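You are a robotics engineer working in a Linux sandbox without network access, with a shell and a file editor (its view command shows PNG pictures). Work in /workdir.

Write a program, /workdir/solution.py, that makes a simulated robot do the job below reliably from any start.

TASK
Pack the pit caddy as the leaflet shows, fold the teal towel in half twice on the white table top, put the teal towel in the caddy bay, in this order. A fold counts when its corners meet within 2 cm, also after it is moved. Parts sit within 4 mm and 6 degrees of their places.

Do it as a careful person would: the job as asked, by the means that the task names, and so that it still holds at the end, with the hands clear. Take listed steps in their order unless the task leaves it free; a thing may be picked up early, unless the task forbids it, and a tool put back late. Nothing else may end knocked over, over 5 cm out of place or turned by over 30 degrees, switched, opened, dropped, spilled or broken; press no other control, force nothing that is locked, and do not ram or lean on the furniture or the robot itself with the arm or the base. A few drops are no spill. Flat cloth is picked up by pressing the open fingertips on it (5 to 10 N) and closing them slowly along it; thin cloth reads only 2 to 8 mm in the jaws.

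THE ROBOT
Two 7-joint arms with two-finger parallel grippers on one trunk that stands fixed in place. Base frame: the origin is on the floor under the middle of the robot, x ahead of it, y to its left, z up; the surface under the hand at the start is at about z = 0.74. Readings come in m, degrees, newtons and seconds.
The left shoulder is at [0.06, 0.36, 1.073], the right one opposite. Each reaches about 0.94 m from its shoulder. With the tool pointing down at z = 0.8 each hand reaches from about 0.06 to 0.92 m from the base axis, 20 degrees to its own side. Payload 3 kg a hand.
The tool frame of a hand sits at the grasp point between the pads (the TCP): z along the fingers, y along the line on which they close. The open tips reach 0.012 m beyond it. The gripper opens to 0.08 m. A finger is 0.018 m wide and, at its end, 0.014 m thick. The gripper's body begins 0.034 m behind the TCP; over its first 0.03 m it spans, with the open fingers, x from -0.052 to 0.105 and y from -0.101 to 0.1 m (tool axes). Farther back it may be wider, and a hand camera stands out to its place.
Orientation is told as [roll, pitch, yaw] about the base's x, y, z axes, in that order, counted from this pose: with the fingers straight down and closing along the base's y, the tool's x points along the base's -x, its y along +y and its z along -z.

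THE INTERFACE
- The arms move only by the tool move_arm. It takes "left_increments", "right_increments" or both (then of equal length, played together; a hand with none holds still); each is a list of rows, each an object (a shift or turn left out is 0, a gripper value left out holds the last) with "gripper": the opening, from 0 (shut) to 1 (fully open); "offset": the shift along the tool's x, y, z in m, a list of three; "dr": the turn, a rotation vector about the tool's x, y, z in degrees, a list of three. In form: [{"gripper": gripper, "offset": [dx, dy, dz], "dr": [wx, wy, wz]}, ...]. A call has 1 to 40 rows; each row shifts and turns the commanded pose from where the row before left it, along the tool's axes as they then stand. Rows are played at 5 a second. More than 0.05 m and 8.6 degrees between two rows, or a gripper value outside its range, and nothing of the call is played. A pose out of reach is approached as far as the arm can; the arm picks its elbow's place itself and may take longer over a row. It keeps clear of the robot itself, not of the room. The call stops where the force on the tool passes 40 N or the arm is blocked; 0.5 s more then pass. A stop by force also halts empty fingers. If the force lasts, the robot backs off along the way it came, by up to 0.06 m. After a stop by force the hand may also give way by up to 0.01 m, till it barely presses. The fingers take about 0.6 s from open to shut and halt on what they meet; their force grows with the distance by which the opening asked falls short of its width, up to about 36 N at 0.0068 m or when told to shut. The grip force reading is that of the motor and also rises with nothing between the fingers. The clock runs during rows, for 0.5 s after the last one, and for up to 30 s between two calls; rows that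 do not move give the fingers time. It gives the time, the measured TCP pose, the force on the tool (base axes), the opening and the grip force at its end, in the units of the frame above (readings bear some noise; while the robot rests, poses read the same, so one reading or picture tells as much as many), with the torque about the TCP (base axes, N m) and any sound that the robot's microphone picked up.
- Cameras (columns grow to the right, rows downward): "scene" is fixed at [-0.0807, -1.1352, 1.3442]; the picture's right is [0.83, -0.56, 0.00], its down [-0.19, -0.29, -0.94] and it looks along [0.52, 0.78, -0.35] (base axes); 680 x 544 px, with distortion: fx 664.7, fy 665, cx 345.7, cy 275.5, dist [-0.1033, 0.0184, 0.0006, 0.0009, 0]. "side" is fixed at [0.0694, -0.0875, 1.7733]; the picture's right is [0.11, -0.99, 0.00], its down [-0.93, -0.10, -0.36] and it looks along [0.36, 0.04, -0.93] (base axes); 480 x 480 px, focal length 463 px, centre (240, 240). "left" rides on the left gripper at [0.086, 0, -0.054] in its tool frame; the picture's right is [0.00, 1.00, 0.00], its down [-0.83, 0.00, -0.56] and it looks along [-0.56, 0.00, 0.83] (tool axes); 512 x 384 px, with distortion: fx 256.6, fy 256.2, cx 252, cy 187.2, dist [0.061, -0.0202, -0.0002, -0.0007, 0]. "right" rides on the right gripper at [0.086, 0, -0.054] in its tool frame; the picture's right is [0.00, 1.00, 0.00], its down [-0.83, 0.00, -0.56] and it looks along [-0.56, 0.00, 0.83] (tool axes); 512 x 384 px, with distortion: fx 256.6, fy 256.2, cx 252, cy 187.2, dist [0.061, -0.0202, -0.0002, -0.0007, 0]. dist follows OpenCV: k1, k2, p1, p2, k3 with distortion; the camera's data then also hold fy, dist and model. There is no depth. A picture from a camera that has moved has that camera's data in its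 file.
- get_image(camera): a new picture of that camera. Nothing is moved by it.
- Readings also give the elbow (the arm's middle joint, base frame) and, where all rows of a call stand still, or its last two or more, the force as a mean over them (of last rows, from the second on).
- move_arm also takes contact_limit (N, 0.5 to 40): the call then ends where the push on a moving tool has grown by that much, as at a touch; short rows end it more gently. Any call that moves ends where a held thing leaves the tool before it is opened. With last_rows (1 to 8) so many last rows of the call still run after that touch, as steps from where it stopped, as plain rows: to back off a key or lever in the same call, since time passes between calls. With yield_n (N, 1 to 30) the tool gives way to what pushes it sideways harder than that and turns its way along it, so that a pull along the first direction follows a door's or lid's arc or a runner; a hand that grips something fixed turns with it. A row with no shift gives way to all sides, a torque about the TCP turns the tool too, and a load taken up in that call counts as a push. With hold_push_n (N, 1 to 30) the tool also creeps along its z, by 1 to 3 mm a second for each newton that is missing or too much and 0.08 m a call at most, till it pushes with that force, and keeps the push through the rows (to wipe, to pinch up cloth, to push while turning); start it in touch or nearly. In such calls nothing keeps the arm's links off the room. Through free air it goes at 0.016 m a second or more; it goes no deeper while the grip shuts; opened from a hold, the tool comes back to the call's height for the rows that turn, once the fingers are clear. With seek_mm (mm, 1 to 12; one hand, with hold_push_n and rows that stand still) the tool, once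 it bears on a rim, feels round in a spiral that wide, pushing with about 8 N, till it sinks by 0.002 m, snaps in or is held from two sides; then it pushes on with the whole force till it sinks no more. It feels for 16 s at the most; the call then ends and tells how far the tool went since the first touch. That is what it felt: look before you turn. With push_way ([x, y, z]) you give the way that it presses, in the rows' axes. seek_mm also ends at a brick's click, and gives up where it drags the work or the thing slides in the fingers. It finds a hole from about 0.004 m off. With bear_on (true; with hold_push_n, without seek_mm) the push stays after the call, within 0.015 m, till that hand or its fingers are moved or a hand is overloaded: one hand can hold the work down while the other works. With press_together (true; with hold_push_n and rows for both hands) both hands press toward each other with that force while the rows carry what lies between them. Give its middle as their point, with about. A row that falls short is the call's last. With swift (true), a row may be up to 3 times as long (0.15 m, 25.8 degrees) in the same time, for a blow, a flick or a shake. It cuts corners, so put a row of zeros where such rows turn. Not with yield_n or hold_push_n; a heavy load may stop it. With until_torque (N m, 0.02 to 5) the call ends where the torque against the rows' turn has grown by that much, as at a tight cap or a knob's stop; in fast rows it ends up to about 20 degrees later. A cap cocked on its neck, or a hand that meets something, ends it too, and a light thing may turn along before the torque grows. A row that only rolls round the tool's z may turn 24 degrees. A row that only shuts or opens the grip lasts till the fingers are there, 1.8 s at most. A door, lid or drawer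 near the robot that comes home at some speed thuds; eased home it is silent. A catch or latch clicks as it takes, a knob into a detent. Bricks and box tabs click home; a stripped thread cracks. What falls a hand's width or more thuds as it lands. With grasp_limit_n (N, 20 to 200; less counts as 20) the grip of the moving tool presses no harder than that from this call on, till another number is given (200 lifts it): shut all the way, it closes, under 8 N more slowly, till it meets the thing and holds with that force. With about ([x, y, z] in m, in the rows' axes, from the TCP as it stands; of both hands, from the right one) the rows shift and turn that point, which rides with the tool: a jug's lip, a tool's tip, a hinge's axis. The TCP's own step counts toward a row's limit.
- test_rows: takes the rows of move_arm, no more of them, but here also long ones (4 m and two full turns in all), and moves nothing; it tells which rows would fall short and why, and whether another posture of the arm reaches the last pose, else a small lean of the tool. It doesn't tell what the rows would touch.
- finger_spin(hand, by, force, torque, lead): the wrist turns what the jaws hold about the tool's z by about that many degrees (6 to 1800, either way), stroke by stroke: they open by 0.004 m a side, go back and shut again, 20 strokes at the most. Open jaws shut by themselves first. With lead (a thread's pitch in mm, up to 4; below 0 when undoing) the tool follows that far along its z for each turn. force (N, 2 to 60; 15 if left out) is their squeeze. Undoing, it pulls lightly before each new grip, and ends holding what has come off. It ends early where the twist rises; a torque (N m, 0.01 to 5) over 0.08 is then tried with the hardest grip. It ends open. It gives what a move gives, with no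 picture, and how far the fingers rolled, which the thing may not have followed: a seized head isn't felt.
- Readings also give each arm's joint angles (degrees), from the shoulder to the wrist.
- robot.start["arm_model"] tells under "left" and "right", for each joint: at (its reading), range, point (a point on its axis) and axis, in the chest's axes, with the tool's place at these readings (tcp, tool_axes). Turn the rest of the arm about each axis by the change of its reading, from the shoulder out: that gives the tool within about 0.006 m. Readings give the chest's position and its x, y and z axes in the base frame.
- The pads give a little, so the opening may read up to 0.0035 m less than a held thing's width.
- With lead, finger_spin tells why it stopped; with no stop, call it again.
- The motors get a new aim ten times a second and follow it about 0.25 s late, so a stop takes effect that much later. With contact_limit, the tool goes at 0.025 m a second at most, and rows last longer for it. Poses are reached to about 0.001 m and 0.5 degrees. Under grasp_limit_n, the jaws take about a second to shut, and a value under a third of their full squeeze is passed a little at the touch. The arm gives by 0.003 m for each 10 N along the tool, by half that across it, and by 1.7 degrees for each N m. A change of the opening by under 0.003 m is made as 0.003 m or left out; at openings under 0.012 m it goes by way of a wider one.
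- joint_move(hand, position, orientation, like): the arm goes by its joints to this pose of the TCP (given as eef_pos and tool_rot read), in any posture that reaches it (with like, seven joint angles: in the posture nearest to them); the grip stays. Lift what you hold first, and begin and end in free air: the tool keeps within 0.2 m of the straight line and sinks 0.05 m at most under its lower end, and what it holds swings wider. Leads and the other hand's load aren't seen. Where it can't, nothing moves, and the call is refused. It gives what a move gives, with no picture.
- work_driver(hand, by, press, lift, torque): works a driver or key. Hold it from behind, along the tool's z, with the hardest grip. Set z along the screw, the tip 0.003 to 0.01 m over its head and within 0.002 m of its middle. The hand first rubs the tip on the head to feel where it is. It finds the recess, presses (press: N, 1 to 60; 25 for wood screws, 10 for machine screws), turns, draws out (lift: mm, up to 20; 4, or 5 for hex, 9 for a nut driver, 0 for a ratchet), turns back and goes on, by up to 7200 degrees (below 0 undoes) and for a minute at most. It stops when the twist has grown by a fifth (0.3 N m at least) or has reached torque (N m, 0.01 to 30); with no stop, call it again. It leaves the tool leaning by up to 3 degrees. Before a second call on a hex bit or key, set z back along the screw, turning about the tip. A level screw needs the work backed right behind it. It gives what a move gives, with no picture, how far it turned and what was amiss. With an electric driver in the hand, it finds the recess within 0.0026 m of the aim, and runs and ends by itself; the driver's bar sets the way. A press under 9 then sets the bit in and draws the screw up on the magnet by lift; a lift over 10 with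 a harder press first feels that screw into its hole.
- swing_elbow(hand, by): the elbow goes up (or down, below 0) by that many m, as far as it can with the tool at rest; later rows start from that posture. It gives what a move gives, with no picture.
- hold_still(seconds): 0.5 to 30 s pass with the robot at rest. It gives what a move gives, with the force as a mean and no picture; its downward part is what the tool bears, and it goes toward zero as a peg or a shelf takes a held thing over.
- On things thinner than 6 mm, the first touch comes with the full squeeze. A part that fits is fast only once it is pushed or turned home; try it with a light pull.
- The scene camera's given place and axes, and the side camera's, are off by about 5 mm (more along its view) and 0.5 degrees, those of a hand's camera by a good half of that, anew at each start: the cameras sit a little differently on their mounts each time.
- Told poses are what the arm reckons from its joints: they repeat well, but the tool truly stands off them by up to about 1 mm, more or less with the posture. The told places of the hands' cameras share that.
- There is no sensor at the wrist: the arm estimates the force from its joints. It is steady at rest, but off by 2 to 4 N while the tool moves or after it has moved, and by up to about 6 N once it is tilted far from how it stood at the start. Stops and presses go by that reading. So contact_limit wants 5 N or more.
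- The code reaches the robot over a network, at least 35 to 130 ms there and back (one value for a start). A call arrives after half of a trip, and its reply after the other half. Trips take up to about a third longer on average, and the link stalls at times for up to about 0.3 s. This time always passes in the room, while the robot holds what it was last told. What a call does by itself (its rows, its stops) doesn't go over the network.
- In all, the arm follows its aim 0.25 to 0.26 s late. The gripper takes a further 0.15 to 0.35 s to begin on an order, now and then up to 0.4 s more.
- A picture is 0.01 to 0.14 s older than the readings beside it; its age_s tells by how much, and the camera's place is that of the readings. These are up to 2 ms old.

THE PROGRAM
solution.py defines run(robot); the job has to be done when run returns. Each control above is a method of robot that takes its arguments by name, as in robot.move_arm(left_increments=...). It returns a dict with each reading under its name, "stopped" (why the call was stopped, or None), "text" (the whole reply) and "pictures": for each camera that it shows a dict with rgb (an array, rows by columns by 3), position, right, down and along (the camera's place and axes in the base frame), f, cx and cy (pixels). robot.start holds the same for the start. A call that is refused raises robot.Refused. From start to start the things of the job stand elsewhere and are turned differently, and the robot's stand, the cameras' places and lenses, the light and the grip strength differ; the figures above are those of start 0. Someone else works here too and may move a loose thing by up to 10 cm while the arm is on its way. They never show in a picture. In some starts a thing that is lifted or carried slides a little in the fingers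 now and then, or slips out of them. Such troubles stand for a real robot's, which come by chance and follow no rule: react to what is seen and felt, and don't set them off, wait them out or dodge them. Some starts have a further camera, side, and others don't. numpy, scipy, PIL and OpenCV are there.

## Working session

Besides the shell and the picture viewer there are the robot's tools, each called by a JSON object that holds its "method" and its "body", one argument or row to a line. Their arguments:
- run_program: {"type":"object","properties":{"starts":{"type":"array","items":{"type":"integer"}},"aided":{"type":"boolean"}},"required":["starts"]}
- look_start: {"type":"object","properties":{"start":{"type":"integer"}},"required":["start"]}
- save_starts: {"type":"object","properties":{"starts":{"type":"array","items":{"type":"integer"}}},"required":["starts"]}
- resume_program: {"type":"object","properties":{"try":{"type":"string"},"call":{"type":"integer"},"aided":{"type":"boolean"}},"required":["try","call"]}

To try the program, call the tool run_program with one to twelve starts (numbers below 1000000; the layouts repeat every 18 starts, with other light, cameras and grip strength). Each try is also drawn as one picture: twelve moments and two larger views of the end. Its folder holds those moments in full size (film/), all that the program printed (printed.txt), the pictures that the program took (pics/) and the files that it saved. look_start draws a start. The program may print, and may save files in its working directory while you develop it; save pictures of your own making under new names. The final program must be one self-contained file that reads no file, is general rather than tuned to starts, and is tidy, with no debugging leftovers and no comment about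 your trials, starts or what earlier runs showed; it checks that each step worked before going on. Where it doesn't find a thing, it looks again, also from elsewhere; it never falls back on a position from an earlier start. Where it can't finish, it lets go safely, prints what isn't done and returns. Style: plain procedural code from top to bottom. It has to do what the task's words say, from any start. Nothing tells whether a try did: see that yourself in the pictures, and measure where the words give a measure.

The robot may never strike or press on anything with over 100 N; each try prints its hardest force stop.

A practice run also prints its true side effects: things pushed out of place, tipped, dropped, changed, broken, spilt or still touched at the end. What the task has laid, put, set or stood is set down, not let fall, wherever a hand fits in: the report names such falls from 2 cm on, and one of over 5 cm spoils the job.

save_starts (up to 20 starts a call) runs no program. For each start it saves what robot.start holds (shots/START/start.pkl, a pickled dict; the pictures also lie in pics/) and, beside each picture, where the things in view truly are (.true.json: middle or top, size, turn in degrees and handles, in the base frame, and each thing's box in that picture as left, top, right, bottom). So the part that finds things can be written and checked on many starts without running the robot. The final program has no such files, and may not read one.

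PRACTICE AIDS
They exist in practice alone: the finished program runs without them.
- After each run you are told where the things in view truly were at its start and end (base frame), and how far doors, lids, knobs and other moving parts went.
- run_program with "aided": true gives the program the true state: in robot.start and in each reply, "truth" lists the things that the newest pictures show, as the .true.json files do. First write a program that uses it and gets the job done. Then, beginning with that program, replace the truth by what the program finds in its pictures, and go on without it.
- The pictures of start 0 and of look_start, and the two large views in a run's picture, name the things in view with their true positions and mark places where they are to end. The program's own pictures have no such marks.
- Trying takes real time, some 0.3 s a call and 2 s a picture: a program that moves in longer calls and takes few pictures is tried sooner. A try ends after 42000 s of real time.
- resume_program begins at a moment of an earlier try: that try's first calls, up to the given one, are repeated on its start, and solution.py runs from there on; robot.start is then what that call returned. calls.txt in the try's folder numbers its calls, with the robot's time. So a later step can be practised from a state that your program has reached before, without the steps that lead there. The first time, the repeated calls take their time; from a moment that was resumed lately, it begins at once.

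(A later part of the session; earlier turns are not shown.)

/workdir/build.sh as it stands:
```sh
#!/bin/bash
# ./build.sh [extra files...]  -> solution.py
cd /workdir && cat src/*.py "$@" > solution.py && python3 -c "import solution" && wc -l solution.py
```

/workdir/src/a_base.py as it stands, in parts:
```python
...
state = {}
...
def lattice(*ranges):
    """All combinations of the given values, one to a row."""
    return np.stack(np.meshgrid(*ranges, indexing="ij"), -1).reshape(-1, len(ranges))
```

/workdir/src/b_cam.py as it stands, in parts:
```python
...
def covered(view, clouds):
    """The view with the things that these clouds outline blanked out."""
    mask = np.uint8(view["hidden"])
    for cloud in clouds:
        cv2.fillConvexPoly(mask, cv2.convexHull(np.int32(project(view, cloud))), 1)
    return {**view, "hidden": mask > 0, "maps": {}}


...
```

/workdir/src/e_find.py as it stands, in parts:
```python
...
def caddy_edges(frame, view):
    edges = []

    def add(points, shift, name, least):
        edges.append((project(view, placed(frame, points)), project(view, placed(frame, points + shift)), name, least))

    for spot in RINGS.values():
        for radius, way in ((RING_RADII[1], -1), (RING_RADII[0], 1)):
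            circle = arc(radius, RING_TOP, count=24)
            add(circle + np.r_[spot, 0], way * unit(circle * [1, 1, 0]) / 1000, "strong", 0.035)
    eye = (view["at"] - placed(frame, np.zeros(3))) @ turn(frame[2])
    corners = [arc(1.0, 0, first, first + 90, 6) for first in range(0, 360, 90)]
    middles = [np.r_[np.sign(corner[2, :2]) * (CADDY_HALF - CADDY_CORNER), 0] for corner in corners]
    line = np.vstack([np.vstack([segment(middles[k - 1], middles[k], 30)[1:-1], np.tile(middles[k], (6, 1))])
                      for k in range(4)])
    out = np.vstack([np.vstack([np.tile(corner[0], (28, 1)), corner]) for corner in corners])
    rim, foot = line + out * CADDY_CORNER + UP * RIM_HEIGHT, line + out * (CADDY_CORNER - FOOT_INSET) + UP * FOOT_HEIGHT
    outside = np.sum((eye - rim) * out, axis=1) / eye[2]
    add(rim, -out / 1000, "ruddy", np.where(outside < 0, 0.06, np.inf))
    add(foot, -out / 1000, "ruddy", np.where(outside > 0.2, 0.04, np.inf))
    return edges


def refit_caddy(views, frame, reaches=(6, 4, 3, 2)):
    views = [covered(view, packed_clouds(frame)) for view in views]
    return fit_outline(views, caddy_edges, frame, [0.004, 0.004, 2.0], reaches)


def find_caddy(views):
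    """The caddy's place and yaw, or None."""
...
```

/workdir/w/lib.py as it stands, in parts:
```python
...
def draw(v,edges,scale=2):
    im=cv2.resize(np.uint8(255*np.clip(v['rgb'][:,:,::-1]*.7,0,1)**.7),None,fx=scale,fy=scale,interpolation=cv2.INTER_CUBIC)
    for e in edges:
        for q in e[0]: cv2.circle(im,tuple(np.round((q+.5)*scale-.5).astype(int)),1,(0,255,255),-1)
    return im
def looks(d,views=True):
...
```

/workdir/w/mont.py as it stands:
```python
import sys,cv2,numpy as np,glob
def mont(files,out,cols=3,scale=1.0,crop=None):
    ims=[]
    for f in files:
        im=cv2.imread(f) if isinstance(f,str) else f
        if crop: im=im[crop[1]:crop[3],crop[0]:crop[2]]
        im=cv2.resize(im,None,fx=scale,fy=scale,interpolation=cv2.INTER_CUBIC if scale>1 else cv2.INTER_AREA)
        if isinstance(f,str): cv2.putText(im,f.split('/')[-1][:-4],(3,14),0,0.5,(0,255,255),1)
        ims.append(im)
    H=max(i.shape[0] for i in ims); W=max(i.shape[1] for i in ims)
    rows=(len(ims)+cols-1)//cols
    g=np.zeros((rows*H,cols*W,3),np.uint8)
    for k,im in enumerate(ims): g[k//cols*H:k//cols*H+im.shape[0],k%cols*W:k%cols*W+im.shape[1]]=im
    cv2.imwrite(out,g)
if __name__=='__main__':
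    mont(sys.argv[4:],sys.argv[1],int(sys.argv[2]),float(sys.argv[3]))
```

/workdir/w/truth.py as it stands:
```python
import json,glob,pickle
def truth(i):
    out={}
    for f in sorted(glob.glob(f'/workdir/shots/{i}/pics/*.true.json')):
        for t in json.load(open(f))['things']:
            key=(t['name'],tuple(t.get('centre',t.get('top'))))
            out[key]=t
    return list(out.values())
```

```bash
cd /workdir && cat src/g_pack.py src/y_run.py w/dev.py w/lib.py
```

```text
# ---------------------------------------------------------------- packing the caddy

# Where a part is held, counted from its foot: standing, and when it has fallen over.
GRIP_HEIGHTS = {"wheel": (0.027, 0.015), "pack": (0.082, 0.072), "bottle": (0.0705, 0.044)}
# The hand's pitch for packing. A wheel is held aslant, so that the post passes beside the hand.
PACKING_PITCHES = {"wheel": (38,), "pack": (0, 20), "bottle": (0, 20)}
SHIFTING_PITCHES, RIGHTING_PITCHES = (0, -20, 20), (50, -20, -33)
GRIP_FORCE, GRIP_ROOM, RELEASE_ROOM = 25, 0.018, 0.006


def grip_at(pose, part):
    """The part as seen from the tool frame at this pose, with its width between the fingers."""
    axes = tool_axes(pose).T @ part["axes"]
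    width = {"wheel": 2 * WHEEL_RADIUS, "pack": PACK_SIZE[np.abs(axes[1]).argmax()],
             "bottle": 0.0176 if stands(part) else 0.028}[part["kind"]]
    return {"width": width, **part, "foot": (part["foot"] - pose[:3]) @ tool_axes(pose), "axes": axes}


def span_of(grip):
    """How wide the part is between the open fingers, which is more than its width if it lies askew."""
    points = part_cloud(grip)
    between = (np.abs(points[:, 0]) < 0.012) & (np.abs(points[:, 2]) < 0.011)
    return max(grip["width"], 2 * np.abs(points[between, 1]).max(initial=0) - 0.001)


def in_hand(hand, grip):
    pose = state["pose"][hand]
    return {**grip, "foot": pose[:3] + tool_axes(pose) @ grip["foot"], "axes": tool_axes(pose) @ grip["axes"]}


def holding_pose(hand, grip, goal):
    """The pose at which the held part is at the goal."""
    axes = goal["axes"] @ grip["axes"].T
    pose = pose_from(goal["foot"] - axes @ grip["foot"], axes)
    pose[5] = wrist_yaw(hand, pose, pose[5])[0]
    return pose


def rating(hand, pose, opening, room, cloud):
    """How good a pose is for the hand, if it comes down on it with room to spare; None if it won't do."""
    effort = max(strain(hand, pose), strain(hand, raised(pose, 0.12)))
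    if effort >= 1:
        return None
    gap = room * 0.7
    for by in (0, 0.02, 0.05):
        gap = min(gap, clearance(raised(pose, by), opening + room, cloud) + by / 50)
        if gap < room / 5:
            return None
    return gap - 0.006 * effort - 2e-5 * abs(pose[5]) - 1e-4 * abs(pose[4])


def near_to(part, cloud):
    return cloud[np.linalg.norm(cloud - part["foot"], axis=1) < 0.33]


def grasps_for(hand, part, pitches, cloud):
    """Poses in which a hand can take the part, the best first."""
    axis = part["axes"][:, 2]
    place = part["foot"] + axis * GRIP_HEIGHTS[part["kind"]][not stands(part)]
    place[2] = max(place[2], state["table"] + 0.018)
    first = heading(part["axes"][:, 0] if stands(part) else axis)
    any_yaw = pitches == SHIFTING_PITCHES or (stands(part) and part["kind"] != "pack")
    cloud, rated = near_to(part, cloud), []
    for yaw, pitch in lattice(first + np.arange(0, 360, 10 if any_yaw else 180), pitches):
        pose = np.r_[place, 0, pitch, wrist_yaw(hand, place, yaw)[0]]
        grip = grip_at(pose, part)
        opening = span_of(grip)
        value = rating(hand, pose, opening, GRIP_ROOM, cloud) if opening + GRIP_ROOM < 0.08 else None
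        if value is not None:
            rated.append((value - opening + grip["width"], pose))
    return [pose for _, pose in sorted(rated, key=lambda pair: -pair[0])]


def puts_for(hand, grip, goals, cloud):
    """The goals to which the hand can bring the held part, each with the hand's pose there, the best first."""
    rated = []
    for goal in goals:
        pose = holding_pose(hand, grip, goal)
        if abs(pose[3]) < 5 and abs(pose[4]) < 72:
            value = rating(hand, pose, grip["width"], RELEASE_ROOM, near_to(goal, cloud))
            if value is not None:
                rated.append((value - goal["cost"], goal, pose))
    return [(goal, pose) for _, goal, pose in sorted(rated, key=lambda entry: -entry[0])]


def carry_height(start, end, cloud):
    """A height at which the hand and its part pass over everything between two poses."""
    lowest = POST_TOP + 0.015 + max(start[2], end[2] if abs(start[4] - end[4]) > 5 else 0) - state["table"]
    for height in np.arange(lowest, SAFE_HEIGHT, 0.03):
        if all(clearance(at_height(pose, height), 0.08, cloud) > 0.015 for pose in segment(start, end, 12)):
            return height
    return SAFE_HEIGHT


def plan_transfer(robot, hand, part, goals, pitches):
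    """How a hand can bring the part to one of the goals: its grasp, that goal and the height between; or None."""
    cloud = obstacles([part])
    grasps, tests = grasps_for(hand, part, pitches, cloud), 0
    while grasps and goals and tests < 16:
        grasp = grasps[0]
        grasps = [other for other in grasps if np.abs(other - grasp).max() > 12]
        tests += 1
        if not in_reach(robot, {hand: [at_height(grasp, 0.2), grasp]}):
            continue
        for goal, put in puts_for(hand, grip_at(grasp, part), goals, cloud)[:7:2]:
            height = carry_height(grasp, put, cloud)
            above = at_height(grasp, height)
            tests += 1
            if in_reach(robot, {hand: [above, grasp, above, at_height(put, height), put]}):
                return grasp, goal, height
    return None


def nothing_moved(view):
    """Whether the loose parts that show in this view are still where they were found."""
    for part in state["parts"]:
        distance = np.linalg.norm(middle_of(part) - view["at"])
        nearer = [part_cloud(other) for other in state["parts"]
                  if np.linalg.norm(middle_of(other) - view["at"]) < distance - 1e-6]
        if distance < 0.35 and part_likeness([covered(view, nearer + packed_clouds())], part,
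                                             in_view=0.12, unseen=1.0) < 0.25:
            return False
    return True


def holds(hand, grip):
    return abs(state["width"][hand] + 0.001 - grip["width"]) < 0.004


def let_go(robot, hand, height):
    """Opens the fingers a little and draws the hand straight up to this height."""
    set_jaws(robot, hand, state["width"][hand] + RELEASE_ROOM + 0.001)
    go(robot, hand, raised(state["aim"][hand], 0.025), step=0.01)
    go(robot, hand, at_height(state["aim"][hand], height))


def pick_up(robot, hand, part, grasp, height):
    """Takes the part and lifts it; returns how it sits in the hand, or None."""
    grip = grip_at(grasp, part)
    if hop(robot, {hand: at_height(grasp, max(height, 0.2))}, opening=span_of(grip) + GRIP_ROOM):
        return None
    for over in (0.04, 0.0):
        view = look(robot, hand)
        part, share = refit([view], part)
        if share < 0.4 or part_likeness([view], part) < 0.35 or (over and not nothing_moved(view)):
            return None
        grasp = holding_pose(hand, grip, part)
        trust_readings(hand)
        if go(robot, hand, raised(grasp, over), **({"step": 0.02} if over else {"contact_limit": 8})):
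            return None
    width = set_jaws(robot, hand, 0, grasp_limit_n=GRIP_FORCE) + 0.001
    if not grip["width"] - 0.004 < width < span_of(grip) + 0.004:
        let_go(robot, hand, height)
        return None
    grip = grip_at(state["pose"][hand], {**part, "width": width})
    grip["foot"][1] = 0.0
    seen, share = refit([look(robot, hand)], in_hand(hand, grip), (0.002, 0.0002, 0, 0, 0, 0), turn(grasp[5]))
    if share > 0.5:
        grip = grip_at(state["pose"][hand], seen)
    if go(robot, hand, raised(grasp, 0.03), step=0.015) is None:
        go(robot, hand, at_height(grasp, height))
    return grip


def check_grip(view, hand, grip):
    """How the part sits in the hand now that it may have slid; None if it is gone."""
    if not holds(hand, grip):
        return None
    frame = turn(state["pose"][hand][5])
    seen, share = refit([view], in_hand(hand, grip), (0.0003, 0, 0.004, 0, 0, 0), frame, (12, 6, 3, 2))
    turned, better = refit([view], seen, (0.004, 0, 0.004, 0, 8, 0), frame, (16, 10, 6, 3, 2))
    if better > max(share + 0.15, 0.5):
        seen, share = turned, better
    return grip_at(state["pose"][hand], seen) if share > 0.4 else grip


def carry(robot, hand, grip, goal, height):
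    """Brings the held part over the goal; False if it is lost or the arm doesn't get there."""
    for _ in range(3):
        if not holds(hand, grip):
            return False
        if go(robot, hand, at_height(state["aim"][hand], height),
              at_height(holding_pose(hand, grip, goal), height)) is None:
            return True
    return False


def set_down(robot, hand, grip, goal, height):
    """Carries the held part to a free place on the table and leaves it there."""
    if not carry(robot, hand, grip, goal, height) and holds(hand, grip):
        raise Unfinished("the arm is held up with a part in its hand")
    grip = check_grip(look(robot, hand), hand, grip)
    if grip is not None:
        put = holding_pose(hand, grip, goal)
        go(robot, hand, raised(put, 0.02), step=0.02)
        go(robot, hand, raised(put, -0.004), contact_limit=6)
        let_go(robot, hand, height)


def seat_goal(seat, spin, lift):
    """The part in its seat, turned about its axis and released a little over its rest."""
    part = seated(seat)
    return {**part, "foot": part["foot"] + UP * lift, "axes": turn(spin) @ part["axes"],
            "spin": spin, "lift": lift, "cost": 0.3 * lift}


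def insert(robot, grip, seat, goal, height):
    """Lowers the left hand's part into its seat. Returns whether it went in, and the grip if it is still held."""
    clear = seat["rim"] - seat["rest"] - goal["lift"]
    for nudge in ((0, 0), (0, 0), (1, 0), (-1, 0), (0, 1), (0, -1)):
        if not carry(robot, "left", grip, goal, height):
            break
        for close in (False, True):
            view = look(robot, "left")
            grip = check_grip(view, "left", grip)
            if grip is None:
                return False, None
            if not follow_caddy(covered(view, [part_cloud(in_hand("left", grip))]), search=not close) and not close:
                return False, grip
            goal = seat_goal(seat, goal["spin"], goal["lift"])
            put = holding_pose("left", grip, goal) + np.r_[0.0015 * np.array(nudge), 0, 0, 0, 0]
            trust_readings("left")
            if np.linalg.norm(put[:2] - state["aim"]["left"][:2]) > 0.004:
                go(robot, "left", np.r_[put[:2], state["aim"]["left"][2], put[3:]])
            go(robot, "left", raised(put, clear + (0.004 if close else 0.012)), step=0.02)
        for push in (6, 10):
            go(robot, "left", raised(put, 0 if goal["lift"] else -0.002), contact_limit=push)
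            if state["pose"]["left"][2] < put[2] + 0.003 and holds("left", grip):
                return True, grip
    return False, grip if holds("left", grip) else None


def free_places(part, count=6):
    """Points on the bare table, near the caddy and far from other things, where there is room for the part."""
    cells = table_cells(0.03)
    cells = cells[cells[:, 2] == state["table"]]
    round_about = cells[:, None] + np.vstack([arc(0.07, 0, count=8), np.zeros(3)])
    white = np.nan_to_num([sample(layer(view, "white"), project(view, round_about)) for view in state["views"]])
    cells = cells[white.max(axis=0).min(axis=1) > 0.5]
    room = cKDTree(obstacles([part])[:, :2]).query(cells[:, :2])[0]
    merit = np.minimum(room, 0.13) - 0.15 * np.linalg.norm(cells - in_caddy([0.03, -0.25]), axis=1)
    merit[room < (0.045 if stands(part) else 0.065)] = -np.inf
    places = []
    while len(places) < count and np.isfinite(merit).any():
        places.append(cells[merit.argmax()])
        merit[np.linalg.norm(cells - places[-1], axis=1) < 0.05] = -np.inf
    return places


def transfer(robot, part, goals, pitches):
    """Has one of the hands bring the part to one of the goals on the table; False if neither can."""
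    for hand in HANDS:
        if goals and grasps_for(hand, part, pitches, obstacles([part])):
            hop(robot, {OTHER[hand]: rest_pose(OTHER[hand])})
            plan = plan_transfer(robot, hand, part, goals, pitches)
            if plan:
                grip = pick_up(robot, hand, part, plan[0], plan[2])
                if grip is not None:
                    set_down(robot, hand, grip, *plan[1:])
                return True
    return False


def shift(robot, part):
    """Stands the part where it can be taken for packing, or lays it where it can be stood up."""
    kind, cloud, places = part["kind"], obstacles([part]), free_places(part)

    def goals_for(axes, height):
        return [{**resting_at(part, place, turn(yaw) @ axes, height), "cost": 0.0005 * rank}
                for rank, place in enumerate(places) for yaw in range(0, 360, 30)]

    standing = goals_for(np.eye(3), HEIGHTS[kind] / 2)
    if kind == "pack":
        standing = [goal for goal in standing if grasps_for("left", goal, PACKING_PITCHES[kind], cloud)]
    else:
        standing = [goal for first in range(0, len(standing), 12) for goal in standing[first:first + 12]
                    * bool(grasps_for("left", standing[first], PACKING_PITCHES[kind], cloud))]
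    if stands(part):
        elsewhere = [goal for goal in standing if kind == "pack" or np.linalg.norm(goal["foot"] - part["foot"]) > 0.02]
        return transfer(robot, part, elsewhere, SHIFTING_PITCHES)
    if transfer(robot, part, standing, RIGHTING_PITCHES):
        return True
    level = CADDY_FLOOR * (np.abs(caddy_spots(middle_of(part))) < CADDY_HALF).all()
    lying = [goal for goal in goals_for(part["axes"], middle_of(part)[2] - state["table"] - level)
             if any(puts_for("left", grip_at(grasp, goal), standing[:24], cloud)
                    for grasp in grasps_for("left", goal, RIGHTING_PITCHES, cloud))]
    return transfer(robot, part, lying, SHIFTING_PITCHES)


def make_room(robot, parts):
    """Shifts one of these parts, which can't be packed from where they are, or else a part next to one."""
    def distance(other):
        return min(np.linalg.norm(other["foot"] - part["foot"]) for part in parts)

    for part in sorted(state["parts"], key=distance):
        if distance(part) < 0.17 and shift(robot, part):
            return


def fill_seat(robot, seat):
    """One attempt at bringing a fitting part into the seat."""
    survey(robot)
    hop(robot, {"right": rest_pose("right")})
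    kind = seat["kind"]
    fitting = [part for part in state["parts"] if (part["kind"], part["colour"]) == (kind, seat["colour"])]
    goals = [seat_goal(seat, spin, lift) for spin in range(0, 360, 180 if kind == "pack" else 10)
             for lift in ((0.0, 0.004, 0.008, 0.012) if kind == "wheel" else (0.0,))]
    for part in sorted(filter(stands, fitting), key=lambda part: np.linalg.norm(part["foot"][:2] - state["caddy"][:2])):
        plan = plan_transfer(robot, "left", part, goals, PACKING_PITCHES[kind])
        if plan:
            break
    else:
        if fitting:
            make_room(robot, fitting)
        return
    grasp, goal, height = plan
    grip = pick_up(robot, "left", part, grasp, height)
    if grip is None:
        return
    went_in, grip = insert(robot, grip, seat, goal, height)
    if went_in:
        let_go(robot, "left", 0.18)
        view = look(robot, "left")
        follow_caddy(covered(view, [part_cloud(seated(seat))]), search=False)
        seen, _ = refit([view], seated(seat), (0.002, 0.002, 0.002, 0, 0, 2))
        seat["filled"] = part_likeness([view], seen, above=0.01 if kind == "wheel" else 0.05) > 0.4
    elif grip is not None:
        set_down(robot, "left", grip, part, height)


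def pack_caddy(robot):
    for seat in state["seats"]:
        for _ in range(10):
            fill_seat(robot, seat)
            if seat["filled"]:
                break
        else:
            raise Unfinished(f"a {seat['colour']} {seat['kind']} could not be packed")


def run(robot):
    state.update(aim={}, pose={}, width={}, mount={}, table=0.74, seats=make_seats(), parts=[], heaps={})
    note(robot.start)
    try:
        first_looks(robot)
        pack_caddy(robot)
    except Unfinished as trouble:
        print("Not done:", trouble)
    hop(robot, {hand: rest_pose(hand) for hand in HANDS}, opening=0.08)


# ---------------- DEV instrumentation (not part of the final program)
import pickle as _pk, time as _tm, traceback as _tb, sys as _sys
np.set_printoptions(suppress=True, precision=4, linewidth=250)
_D = {"n": 0, "depth": 0, "looks": 0}
def _fmt(x):
    if isinstance(x, dict):
        if "foot" in x: return "<%s %s %s z%s y%.0f%s>" % (x["colour"], x["kind"], (x["foot"]*1000).round(1), np.degrees(x["axes"][:2,2]).round(1), heading(x["axes"][:,0]), " s%.2f" % x["score"] if "score" in x else "")
        if "raw" in x: return "view%s" % x.get("id", "")
        if "spot" in x: return "seat(%s %s %.3f)" % (x["colour"], x["kind"], x["rest"])
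        return "{" + ",".join("%s:%s" % (k, _fmt(v)) for k, v in x.items()) + "}"
    if isinstance(x, np.ndarray): return str(x.round(4)) if x.size < 13 else "arr%s" % (x.shape,)
    if isinstance(x, (list, tuple)): return "[" + ", ".join(map(_fmt, x[:12])) + "]"
    if isinstance(x, (float, np.floating)): return "%.4g" % x
    if hasattr(x, "move_arm"): return ""
    return str(x)
def log(*a):
    with open("log.txt", "a") as f: f.write("%4d %6.1f %s%s\n" % (_D["n"], state.get("reply", {}).get("t", 0), " " * _D["depth"], " ".join(map(_fmt, a))))
def _wrap(name, args=True, pre=False, extra=None):
    f = globals().get(name)
    if f is None: return
    def g(*a, **k):
        if pre: log(">", name, *(a if args else ()))
        _D["depth"] += 1; t = _tm.process_time()
        try: r = f(*a, **k)
        finally: _D["depth"] -= 1
        log(name, *(a if args and not pre else ()), "->", r, *(extra() if extra else ()), "cpu%.1f" % (_tm.process_time() - t) if _tm.process_time() - t > 1 else "")
        return r
    globals()[name] = g
_look = look
def look(robot, hand):
    v = _look(robot, hand); _D["looks"] += 1; v["id"] = "%d%s" % (_D["n"], hand[0])
    p = _D["pic"]
    with open("looks.pkl", "ab") as f:
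        _pk.dump(dict(n=_D["n"], hand=hand, by=_sys._getframe(1).f_code.co_name, pic={k: x for k, x in p.items() if k != "rgb"}, png=cv2.imencode(".png", p["rgb"])[1], pose=v["pose"], width=state["width"][hand], mount=state["mount"].get(hand), truth=_D.get("truth"),
                      state={k: x for k, x in state.items() if k not in ("views", "reply", "heaps")}), f)
    return v
class _Robot:
    def __init__(s, r): s.r = r; s.start = r.start; s.Refused = r.Refused
    def __getattr__(s, name):
        f = getattr(s.r, name)
        def g(**k):
            _D["n"] += 1
            try: r = f(**k)
            except s.Refused as e: log("REFUSED", name, str(e)[:200]); raise
            if "truth" in r: _D["truth"] = r["truth"]
            if name == "get_image": _D["pic"] = r["pictures"][k["camera"]]
            elif name == "swing_elbow": log("SWING", k, r["left_elbow"], r["right_elbow"])
            elif name == "test_rows":
                if "fall short" in r["text"]: log("short:", r["text"][:130].replace("\n", " "))
            else:
                snd = [l for l in r["text"].splitlines() if "sound" in l.lower() or "heard" in l.lower()]
                if r.get("stopped") or snd or "contact_limit" in k or "hold_push_n" in k:
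                    log("STOP" if r.get("stopped") else "move", str(r.get("stopped")).replace("the force on the tool changed by as much as was asked","touch").split(";")[0][:90], snd, *[(h[0], np.array(r[h + "_eef_pos"]), np.array(r[h + "_force"]), r[h + "_gripper_width"]) for h in HANDS if h + "_increments" in k])
            return r
        return g
for _n in ("find_caddy", "find_leaflet", "find_mount", "nothing_moved", "in_reach"): _wrap(_n, args=False)
for _n in ("refit_caddy",): _wrap(_n)
for _n in ("check_grip", "set_jaws"): _wrap(_n)
_wrap("plan_transfer", args=False)
for _n in ("fill_seat", "pick_up", "insert", "shift", "set_down"): _wrap(_n, pre=True)
_wrap("survey", extra=lambda: (len(state["views"]), state["parts"]))
_pl = part_likeness
def part_likeness(views, part, *a, **k):
    r = _pl(views, part, *a, **k)
    if _sys._getframe(1).f_code.co_name in ("pick_up", "fill_seat") or (_sys._getframe(1).f_code.co_name == "nothing_moved" and r < 0.5): log("likeness", views, part, r)
    return r
_run = run
def run(robot):
    try: _run(_Robot(robot))
    except Exception: log(_tb.format_exc()); print(_tb.format_exc()[-600:])
    log("END", [s["filled"] for s in state["seats"]]); _pk.dump({k: x for k, x in state.items() if k not in ("views", "reply")}, open("state.pkl", "wb"))
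    print("calls", _D["n"], "looks", _D["looks"], "filled", sum(s["filled"] for s in state["seats"]))
import pickle,glob,sys,os,json
sys.path.insert(0,'/workdir/w')
from mont import mont
from truth import truth
for _f in sorted(glob.glob('/workdir/src/*.py')): exec(compile(open(_f).read(),_f,'exec'))
def snaps(d):
    out=[]
    for f in sorted(glob.glob(d+'/snap_*.pkl')):
        s=pickle.load(open(f,'rb')); s['pic']['rgb']=cv2.imdecode(s['png'],1); s['file']=f; out.append(s)
    return out
def views_of(S):
    mounts={}
    for s in S:
        if s['hand'] not in mounts:
            mounts[s['hand']]=find_mount(make_view(s['pic']),s['pose'])[0]
        v=make_view(s['pic'],mounts[s['hand']]); v['pose']=s['pose']; v['hidden']=finger_mask(v,s['pose'],s['width']); s['view']=v
    return mounts
def plane(v,o,a,b,na,nb,res,gamma=1):
    P=np.array(o)+np.arange(nb)[:,None,None]*res*np.array(b)+np.arange(na)[None,:,None]*res*np.array(a)
    uv=project(v,P).astype(np.float32); im=cv2.remap(v['rgb'],uv[...,0],uv[...,1],cv2.INTER_CUBIC)[:,:,::-1]
    return np.uint8(255*np.clip(im*0.7,0,1)**gamma).copy()
def as_part(t):
    kind='wheel' if 'wheel' in t['name'] else 'pack' if 'pack' in t['name'] else 'bottle' if 'bottle' in t['name'] else None
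    if kind is None: return None
    return dict(kind=kind,colour={'wheel':'dark','pack':'blue'}.get(kind,t['name'].split()[0]),foot=np.r_[t['centre'][:2],t['foot_top_z'][0]],axes=turn(t['yaw']),yaw=t['yaw'],tilt=t['tilt'])
def draw(v,edges,scale=2):
    im=cv2.resize(np.uint8(255*np.clip(v['rgb'][:,:,::-1]*.7,0,1)**.7),None,fx=scale,fy=scale,interpolation=cv2.INTER_CUBIC)
    for e in edges:
        for q in e[0]: cv2.circle(im,tuple(np.round((q+.5)*scale-.5).astype(int)),1,(0,255,255),-1)
    return im
def looks(d,views=True):
    out=[]; f=open(d+'/looks.pkl','rb')
    while True:
        try: s=pickle.load(f)
        except EOFError: break
        if views:
            s['pic']['rgb']=cv2.imdecode(s['png'],1); v=make_view(s['pic'],s['mount']); v['pose']=s['pose']; v['hidden']=finger_mask(v,s['pose'],s['width']); s['view']=v
        out.append(s)
    return out
np.set_printoptions(suppress=True,precision=4,linewidth=200)
```

```bash
cd /workdir && sed -i 's/^CADDY_HALF = .*/CADDY_HALF = np.array([0.1478, 0.1277])/; s/^CADDY_CORNER, RIM_HEIGHT, FOOT_HEIGHT, FOOT_INSET = .*/CADDY_CORNER, RIM_HEIGHT, FOOT_HEIGHT, FOOT_INSET = 0.012, 0.0355, 0.0015, 0.002/' src/d_world.py && cat > w/t3.py <<'E'
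exec(open('/workdir/w/lib.py').read())
for d in sorted(glob.glob('runs/008_*'))+['runs/005_start0','runs/005_start5']:
    L=looks(d)
    out=[]
    for s in L:
        if s['by'] not in('insert','fill_seat'): continue
        state.update(s['state'])
        tr=[t for t in s['truth'] if 'caddy' in t['name']] if s['truth'] else []
        v=s['view']
        # crude mask of held part
        pose=s['pose']
        cl=pose[:3]+lattice([-.035,.035],[-.035,.035],[-.03,.01]) if s['width']>.05 else pose[:3]+lattice([-.02,.02],[-.02,.02],[-.085,.015])
        fr,sh=refit_caddy([covered(v,[cl])],s['state']['caddy'])
        e=(fr[:2]-tr[0]['centre'][:2])*1000 if tr else np.zeros(2)
        out.append((sh,*e,fr[2]-(tr[0]['yaw'] if tr else 0)))
    out=np.array(out)
    print(d,len(out),'share min/med',out[:,0].min().round(2),np.median(out[:,0]).round(2),'err max',np.abs(out[:,1:]).max(0).round(2),'mean',out[:,1:].mean(0).round(2))
    if out[:,0].min()<.55: print(out[out[:,0]<.55].round(2)[:6])
    # flip test
    s=L[0]; state.update(s['state']); state['table']=.74
    vs=[L[0]['view'],L[1]['view']]
    fr=find_caddy(vs)
    print('  ',fr,[refit_caddy(vs,fr+[0,0,f],(8,6,4,3,2))[1] for f in(0,180)])
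E
python3 w/t3.py
```

```text
Traceback (most recent call last):
  File "/workdir/w/t3.py", line 14, in <module>
    e=(fr[:2]-tr[0]['centre'][:2])*1000 if tr else np.zeros(2)
              ~~~~~^^^^^^^^^^
KeyError: 'centre'
```

```bash
cd /workdir && cat w/truth.py w/tr.py; python3 - <<'E'
exec(open('/workdir/w/lib.py').read())
L=looks('runs/008_start0',False)
for t in L[3]['truth']: print(t)
E
```

```text
import json,glob,pickle
def truth(i):
    out={}
    for f in sorted(glob.glob(f'/workdir/shots/{i}/pics/*.true.json')):
        for t in json.load(open(f))['things']:
            key=(t['name'],tuple(t.get('centre',t.get('top'))))
            out[key]=t
    return list(out.values())
# usage: tr.py run_dir pattern : prints how the true pose of things matching pattern changes between looks
exec(open('w/lib.py').read())
L=looks(sys.argv[1],False); last=None
for s in L:
    T=[(t['centre'],t.get('tilt'),t.get('yaw')) for t in s['truth'] or [] if sys.argv[2] in t['name']]
    if T and T!=last: print(s['n'],s['by'],s['pose'][:3].round(3),s['width'],T); last=T
{'name': 'white dish wheel', 'centre': [0.401, -0.104, 0.752], 'size': [0.058, 0.057, 0.025], 'yaw': -163.0, 'tilt': 0, 'foot_top_z': [0.74, 0.765]}
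{'name': 'white dish wheel', 'centre': [0.381, -0.009, 0.752], 'size': [0.058, 0.057, 0.025], 'yaw': -73.0, 'tilt': 0, 'foot_top_z': [0.74, 0.765]}
{'name': 'white dish wheel', 'centre': [0.522, -0.069, 0.752], 'size': [0.058, 0.057, 0.025], 'yaw': 60.0, 'tilt': 0, 'foot_top_z': [0.74, 0.765]}
{'name': 'white dish wheel', 'centre': [0.614, -0.023, 0.752], 'size': [0.058, 0.057, 0.025], 'yaw': -75.0, 'tilt': 0, 'foot_top_z': [0.74, 0.765]}
{'name': 'red oil bottle', 'centre': [0.305, -0.12, 0.784], 'size': [0.028, 0.028, 0.088], 'yaw': 99.0, 'tilt': 0, 'foot_top_z': [0.74, 0.828]}
{'name': 'yellow oil bottle', 'centre': [0.663, 0.083, 0.784], 'size': [0.028, 0.028, 0.088], 'yaw': 179.0, 'tilt': 0, 'foot_top_z': [0.74, 0.828]}
{'name': 'green oil bottle', 'centre': [0.4, -0.232, 0.784], 'size': [0.028, 0.028, 0.088], 'yaw': -148.0, 'tilt': 0, 'foot_top_z': [0.74, 0.828]}
{'name': 'purple oil bottle', 'centre': [0.53, -0.155, 0.784], 'size': [0.028, 0.028, 0.088], 'yaw': -168.0, 'tilt': 0, 'foot_top_z': [0.74, 0.828]}
{'name': 'short race pack', 'centre': [0.52, -0.224, 0.788], 'size': [0.025, 0.047, 0.096], 'yaw': -136.0, 'tilt': 0, 'foot_top_z': [0.74, 0.836]}
{'name': 'short race pack', 'centre': [0.629, -0.112, 0.788], 'size': [0.025, 0.047, 0.096], 'yaw': -123.0, 'tilt': 0, 'foot_top_z': [0.74, 0.836]}
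{'name': 'teal towel', 'centre': [0.697, -0.257, 0.759], 'corners': [[0.599, -0.251, 0.768], [0.67, -0.337, 0.766], [0.801, -0.264, 0.751], [0.756, -0.135, 0.741]], 'top_z': 0.805, 'own_corners': [[0.663, -0.213, 0.744], [0.61, -0.301, 0.741], [0.785, -0.3, 0.741], [0.756, -0.135, 0.741]], 'lies_open': 0.24}
{'name': 'white table top', 'top': [0.6, -0.25, 0.74], 'size': [1.55, 0.65], 'yaw': -90.0}
{'name': 'caddy bay', 'top': [0.408, 0.18, 0.744], 'size': [0.244, 0.18], 'yaw': -90.0}
{'name': 'yellow club t-shirt', 'centre': [0.475, -0.608, 0.776], 'corners': [[0.379, -0.59, 0.751], [0.527, -0.713, 0.745], [0.566, -0.675, 0.757], [0.414, -0.505, 0.746]], 'top_z': 0.865, 'own_corners': [[0.396, -0.607, 0.742], [0.468, -0.597, 0.742], [0.522, -0.7, 0.741], [0.42, -0.525, 0.741]], 'lies_open': 0.19, 'neck': [0.556, -0.62, 0.745]}
{'name': 'leaflet', 'centre': [0.795, 0.13, 0.873], 'size': [0.42, 0.193, 0.265], 'yaw': -88.0, 'tilt': 0, 'foot_top_z': [0.74, 1.005]}
{'name': 'pit caddy', 'centre': [0.46, 0.18, 0.799], 'size': [0.256, 0.296, 0.118], 'yaw': -90.0, 'tilt': 0, 'foot_top_z': [0.74, 0.858]}
```

```bash
cd /workdir && sed -i "s/if 'caddy' in t\['name'\]/if 'pit caddy' in t['name']/; s/tr\[0\]\['yaw'\] if tr/tr[0]['yaw']+90 if tr/" w/t3.py && python3 w/t3.py
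```

```text
runs/008_start0 9 share min/med 0.0 1.0 err max [1.62 1.22 0.12] mean [0.75 0.71 0.05]
[[ 0.    0.23 -0.12  0.04]
 [ 0.   -0.54  0.9   0.01]]
   [ 0.4593  0.1808 -0.0162] [np.float64(0.9746835443037974), np.float64(0.38329764453961457)]
runs/008_start1 10 share min/med 0.54 0.58 err max [0.41 1.5  0.17] mean [-0.1  -0.6  -0.08]
[[ 0.54 -0.02 -0.5   0.04]
 [ 0.54 -0.29 -0.84 -0.09]]
   [0.4603 0.1801 0.0701] [np.float64(0.7910714285714285), np.float64(0.3995726495726496)]
runs/008_start15 9 share min/med 0.46 0.5 err max [2.17 1.27 0.27] mean [-1.87  1.11  0.21]
[[ 0.5  -2.14  1.19  0.27]
 [ 0.5  -1.7   0.99  0.24]
 [ 0.5  -1.96  0.82  0.25]
 [ 0.46 -1.58  1.23 -0.03]
 [ 0.5  -2.03  1.27  0.22]
 [ 0.5  -1.88  1.    0.24]]
   [0.4584 0.2812 0.1456] [np.float64(0.8631578947368421), np.float64(0.46437994722955145)]
runs/008_start2 8 share min/med 1.0 1.0 err max [0.96 1.61 0.24] mean [ 0.4  -1.28  0.11]
   [0.4115 0.2289 0.1058] [np.float64(0.8773784355179705), np.float64(0.49019607843137253)]
runs/008_start3 9 share min/med 0.5 0.5 err max [0.69 0.8  0.15] mean [-0.42 -0.49 -0.02]
[[ 0.5  -0.32 -0.8  -0.15]
 [ 0.5  -0.67 -0.78 -0.1 ]
 [ 0.5  -0.02 -0.29 -0.02]
 [ 0.5  -0.38 -0.48 -0.02]
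 [ 0.5  -0.23 -0.74 -0.07]
 [ 0.54 -0.45 -0.42  0.03]]
   [0.4595 0.4786 0.0298] [np.float64(1.0), np.float64(0.3724832214765101)]
runs/008_start4 10 share min/med 0.5 0.73 err max [1.31 0.49 0.18] mean [-0.64 -0.06 -0.06]
[[ 0.5  -0.31  0.06 -0.18]
 [ 0.54 -0.52  0.08 -0.03]
 [ 0.5  -0.91  0.07 -0.07]
 [ 0.5  -0.55 -0.18 -0.12]
 [ 0.5   0.01 -0.49 -0.01]]
   [0.459  0.1782 0.1651] [np.float64(0.8605072463768116), np.float64(0.3648068669527897)]
runs/005_start0 40 share min/med 0.7 0.98 err max [1.5  1.46 1.62] mean [ 0.91  0.29 -0.  ]
   [ 0.4593  0.1808 -0.0173] [np.float64(0.9746835443037974), np.float64(0.37901498929336186)]
runs/005_start5 40 share min/med 0.7 0.95 err max [1.5  2.51 1.62] mean [-0.3  -0.42  0.33]
   [0.4589 0.181  0.0544] [np.float64(0.9420289855072463), np.float64(0.40987124463519314)]
```

```bash
cd /workdir && cat w/mont.py; cat > w/t4.py <<'E'
exec(open('/workdir/w/lib.py').read())
ims=[]
for d in ['runs/008_start0','runs/008_start15','runs/008_start3','runs/008_start2']:
    s=[s for s in looks(d) if s['by']=='insert'][0]
    state.update(s['state']); v=s['view']
    print(s['pose'])
    ims.append(draw(v,caddy_edges(s['state']['caddy'],v),1))
cv2.imwrite('w/a.png',np.vstack([np.hstack(ims[:2]),np.hstack(ims[2:])]))
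E
python3 w/t4.py
```

```text
import sys,cv2,numpy as np,glob
def mont(files,out,cols=3,scale=1.0,crop=None):
    ims=[]
    for f in files:
        im=cv2.imread(f) if isinstance(f,str) else f
        if crop: im=im[crop[1]:crop[3],crop[0]:crop[2]]
        im=cv2.resize(im,None,fx=scale,fy=scale,interpolation=cv2.INTER_CUBIC if scale>1 else cv2.INTER_AREA)
        if isinstance(f,str): cv2.putText(im,f.split('/')[-1][:-4],(3,14),0,0.5,(0,255,255),1)
        ims.append(im)
    H=max(i.shape[0] for i in ims); W=max(i.shape[1] for i in ims)
    rows=(len(ims)+cols-1)//cols
    g=np.zeros((rows*H,cols*W,3),np.uint8)
    for k,im in enumerate(ims): g[k//cols*H:k//cols*H+im.shape[0],k%cols*W:k%cols*W+im.shape[1]]=im
    cv2.imwrite(out,g)
if __name__=='__main__':
    mont(sys.argv[4:],sys.argv[1],int(sys.argv[2]),float(sys.argv[3]))
[  0.5534   0.2683   0.899   -0.5     38.     -90.1   ]
[  0.5517   0.3683   0.9009   0.1     38.2    -89.6   ]
[  0.5536   0.5658   0.902    0.1     38.2    -89.9   ]
[  0.502    0.3164   0.8995  -0.7     38.1    -90.2   ]
```

View /workdir/w/a.png

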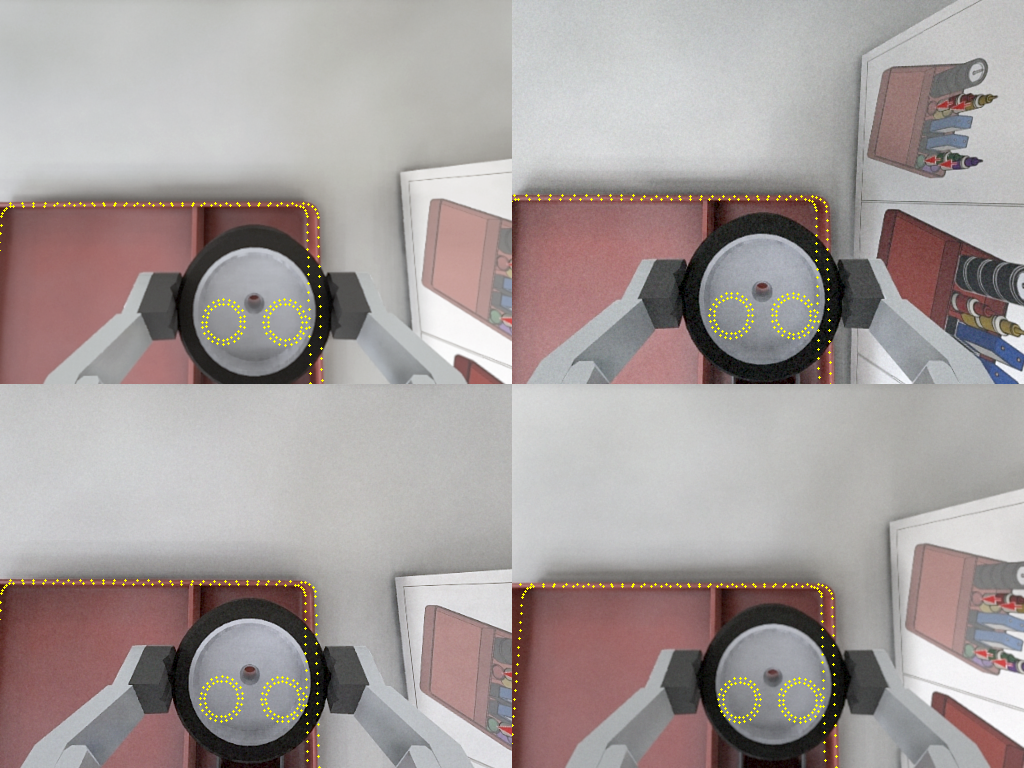

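```bash
cd /workdir && python3 - <<'E'
s=open('src/e_find.py').read()
s=s.replace('''np.where(outside < 0, 0.06, np.inf))''','''np.where(outside < 0.06, 0.06, np.inf))''').replace('''np.where(outside > 0.2, 0.04, np.inf))''','''np.where(outside < 0.06, np.inf, 0.04))''')
open('src/e_find.py','w').write(s)
E
sed -i "s/cl=pose\[:3\]+lattice(\[-.035,.035\],\[-.035,.035\],\[-.03,.01\])/cl=pose[:3]+drum(.029,-.027,-.002)/" w/t3.py; python3 w/t3.py
```

```text
runs/008_start0 9 share min/med 1.0 1.0 err max [1.5  1.28 0.11] mean [1.03 0.88 0.06]
   [ 0.4593  0.181  -0.037 ] [np.float64(0.976027397260274), np.float64(0.42971887550200805)]
runs/008_start1 10 share min/med 1.0 1.0 err max [0.42 1.58 0.2 ] mean [ 0.12 -0.63 -0.09]
   [ 0.4603  0.1804 -0.0086] [np.float64(0.793918918918919), np.float64(0.438)]
runs/008_start15 9 share min/med 1.0 1.0 err max [0.69 1.48 0.21] mean [0.54 1.09 0.17]
   [0.4584 0.2812 0.1449] [np.float64(0.8634453781512605), np.float64(0.46578947368421053)]
runs/008_start2 8 share min/med 1.0 1.0 err max [1.21 1.61 0.22] mean [ 0.92 -1.3   0.1 ]
   [0.4116 0.2289 0.1075] [np.float64(0.8778947368421053), np.float64(0.4926829268292683)]
runs/008_start3 9 share min/med 1.0 1.0 err max [1.92 0.68 0.06] mean [-1.7  -0.44  0.04]
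   [0.4595 0.4785 0.0571] [np.float64(1.0), np.float64(0.4329268292682927)]
runs/008_start4 10 share min/med 1.0 1.0 err max [1.45 0.43 0.08] mean [-1.22 -0.03 -0.02]
   [0.459  0.1783 0.1467] [np.float64(0.8578767123287672), np.float64(0.3895582329317269)]
runs/005_start0 40 share min/med 0.65 0.97 err max [1.42 1.46 1.3 ] mean [ 0.89  0.25 -0.01]
   [ 0.4593  0.181  -0.0382] [np.float64(0.976027397260274), np.float64(0.42971887550200805)]
runs/005_start5 40 share min/med 0.68 0.92 err max [1.42 1.82 0.63] mean [-0.23 -0.49  0.28]
   [0.4589 0.1811 0.0486] [np.float64(0.9503424657534246), np.float64(0.4538152610441767)]
```

```bash
cd /workdir && ./build.sh w/dev.py
```

```text
1320 solution.py
```

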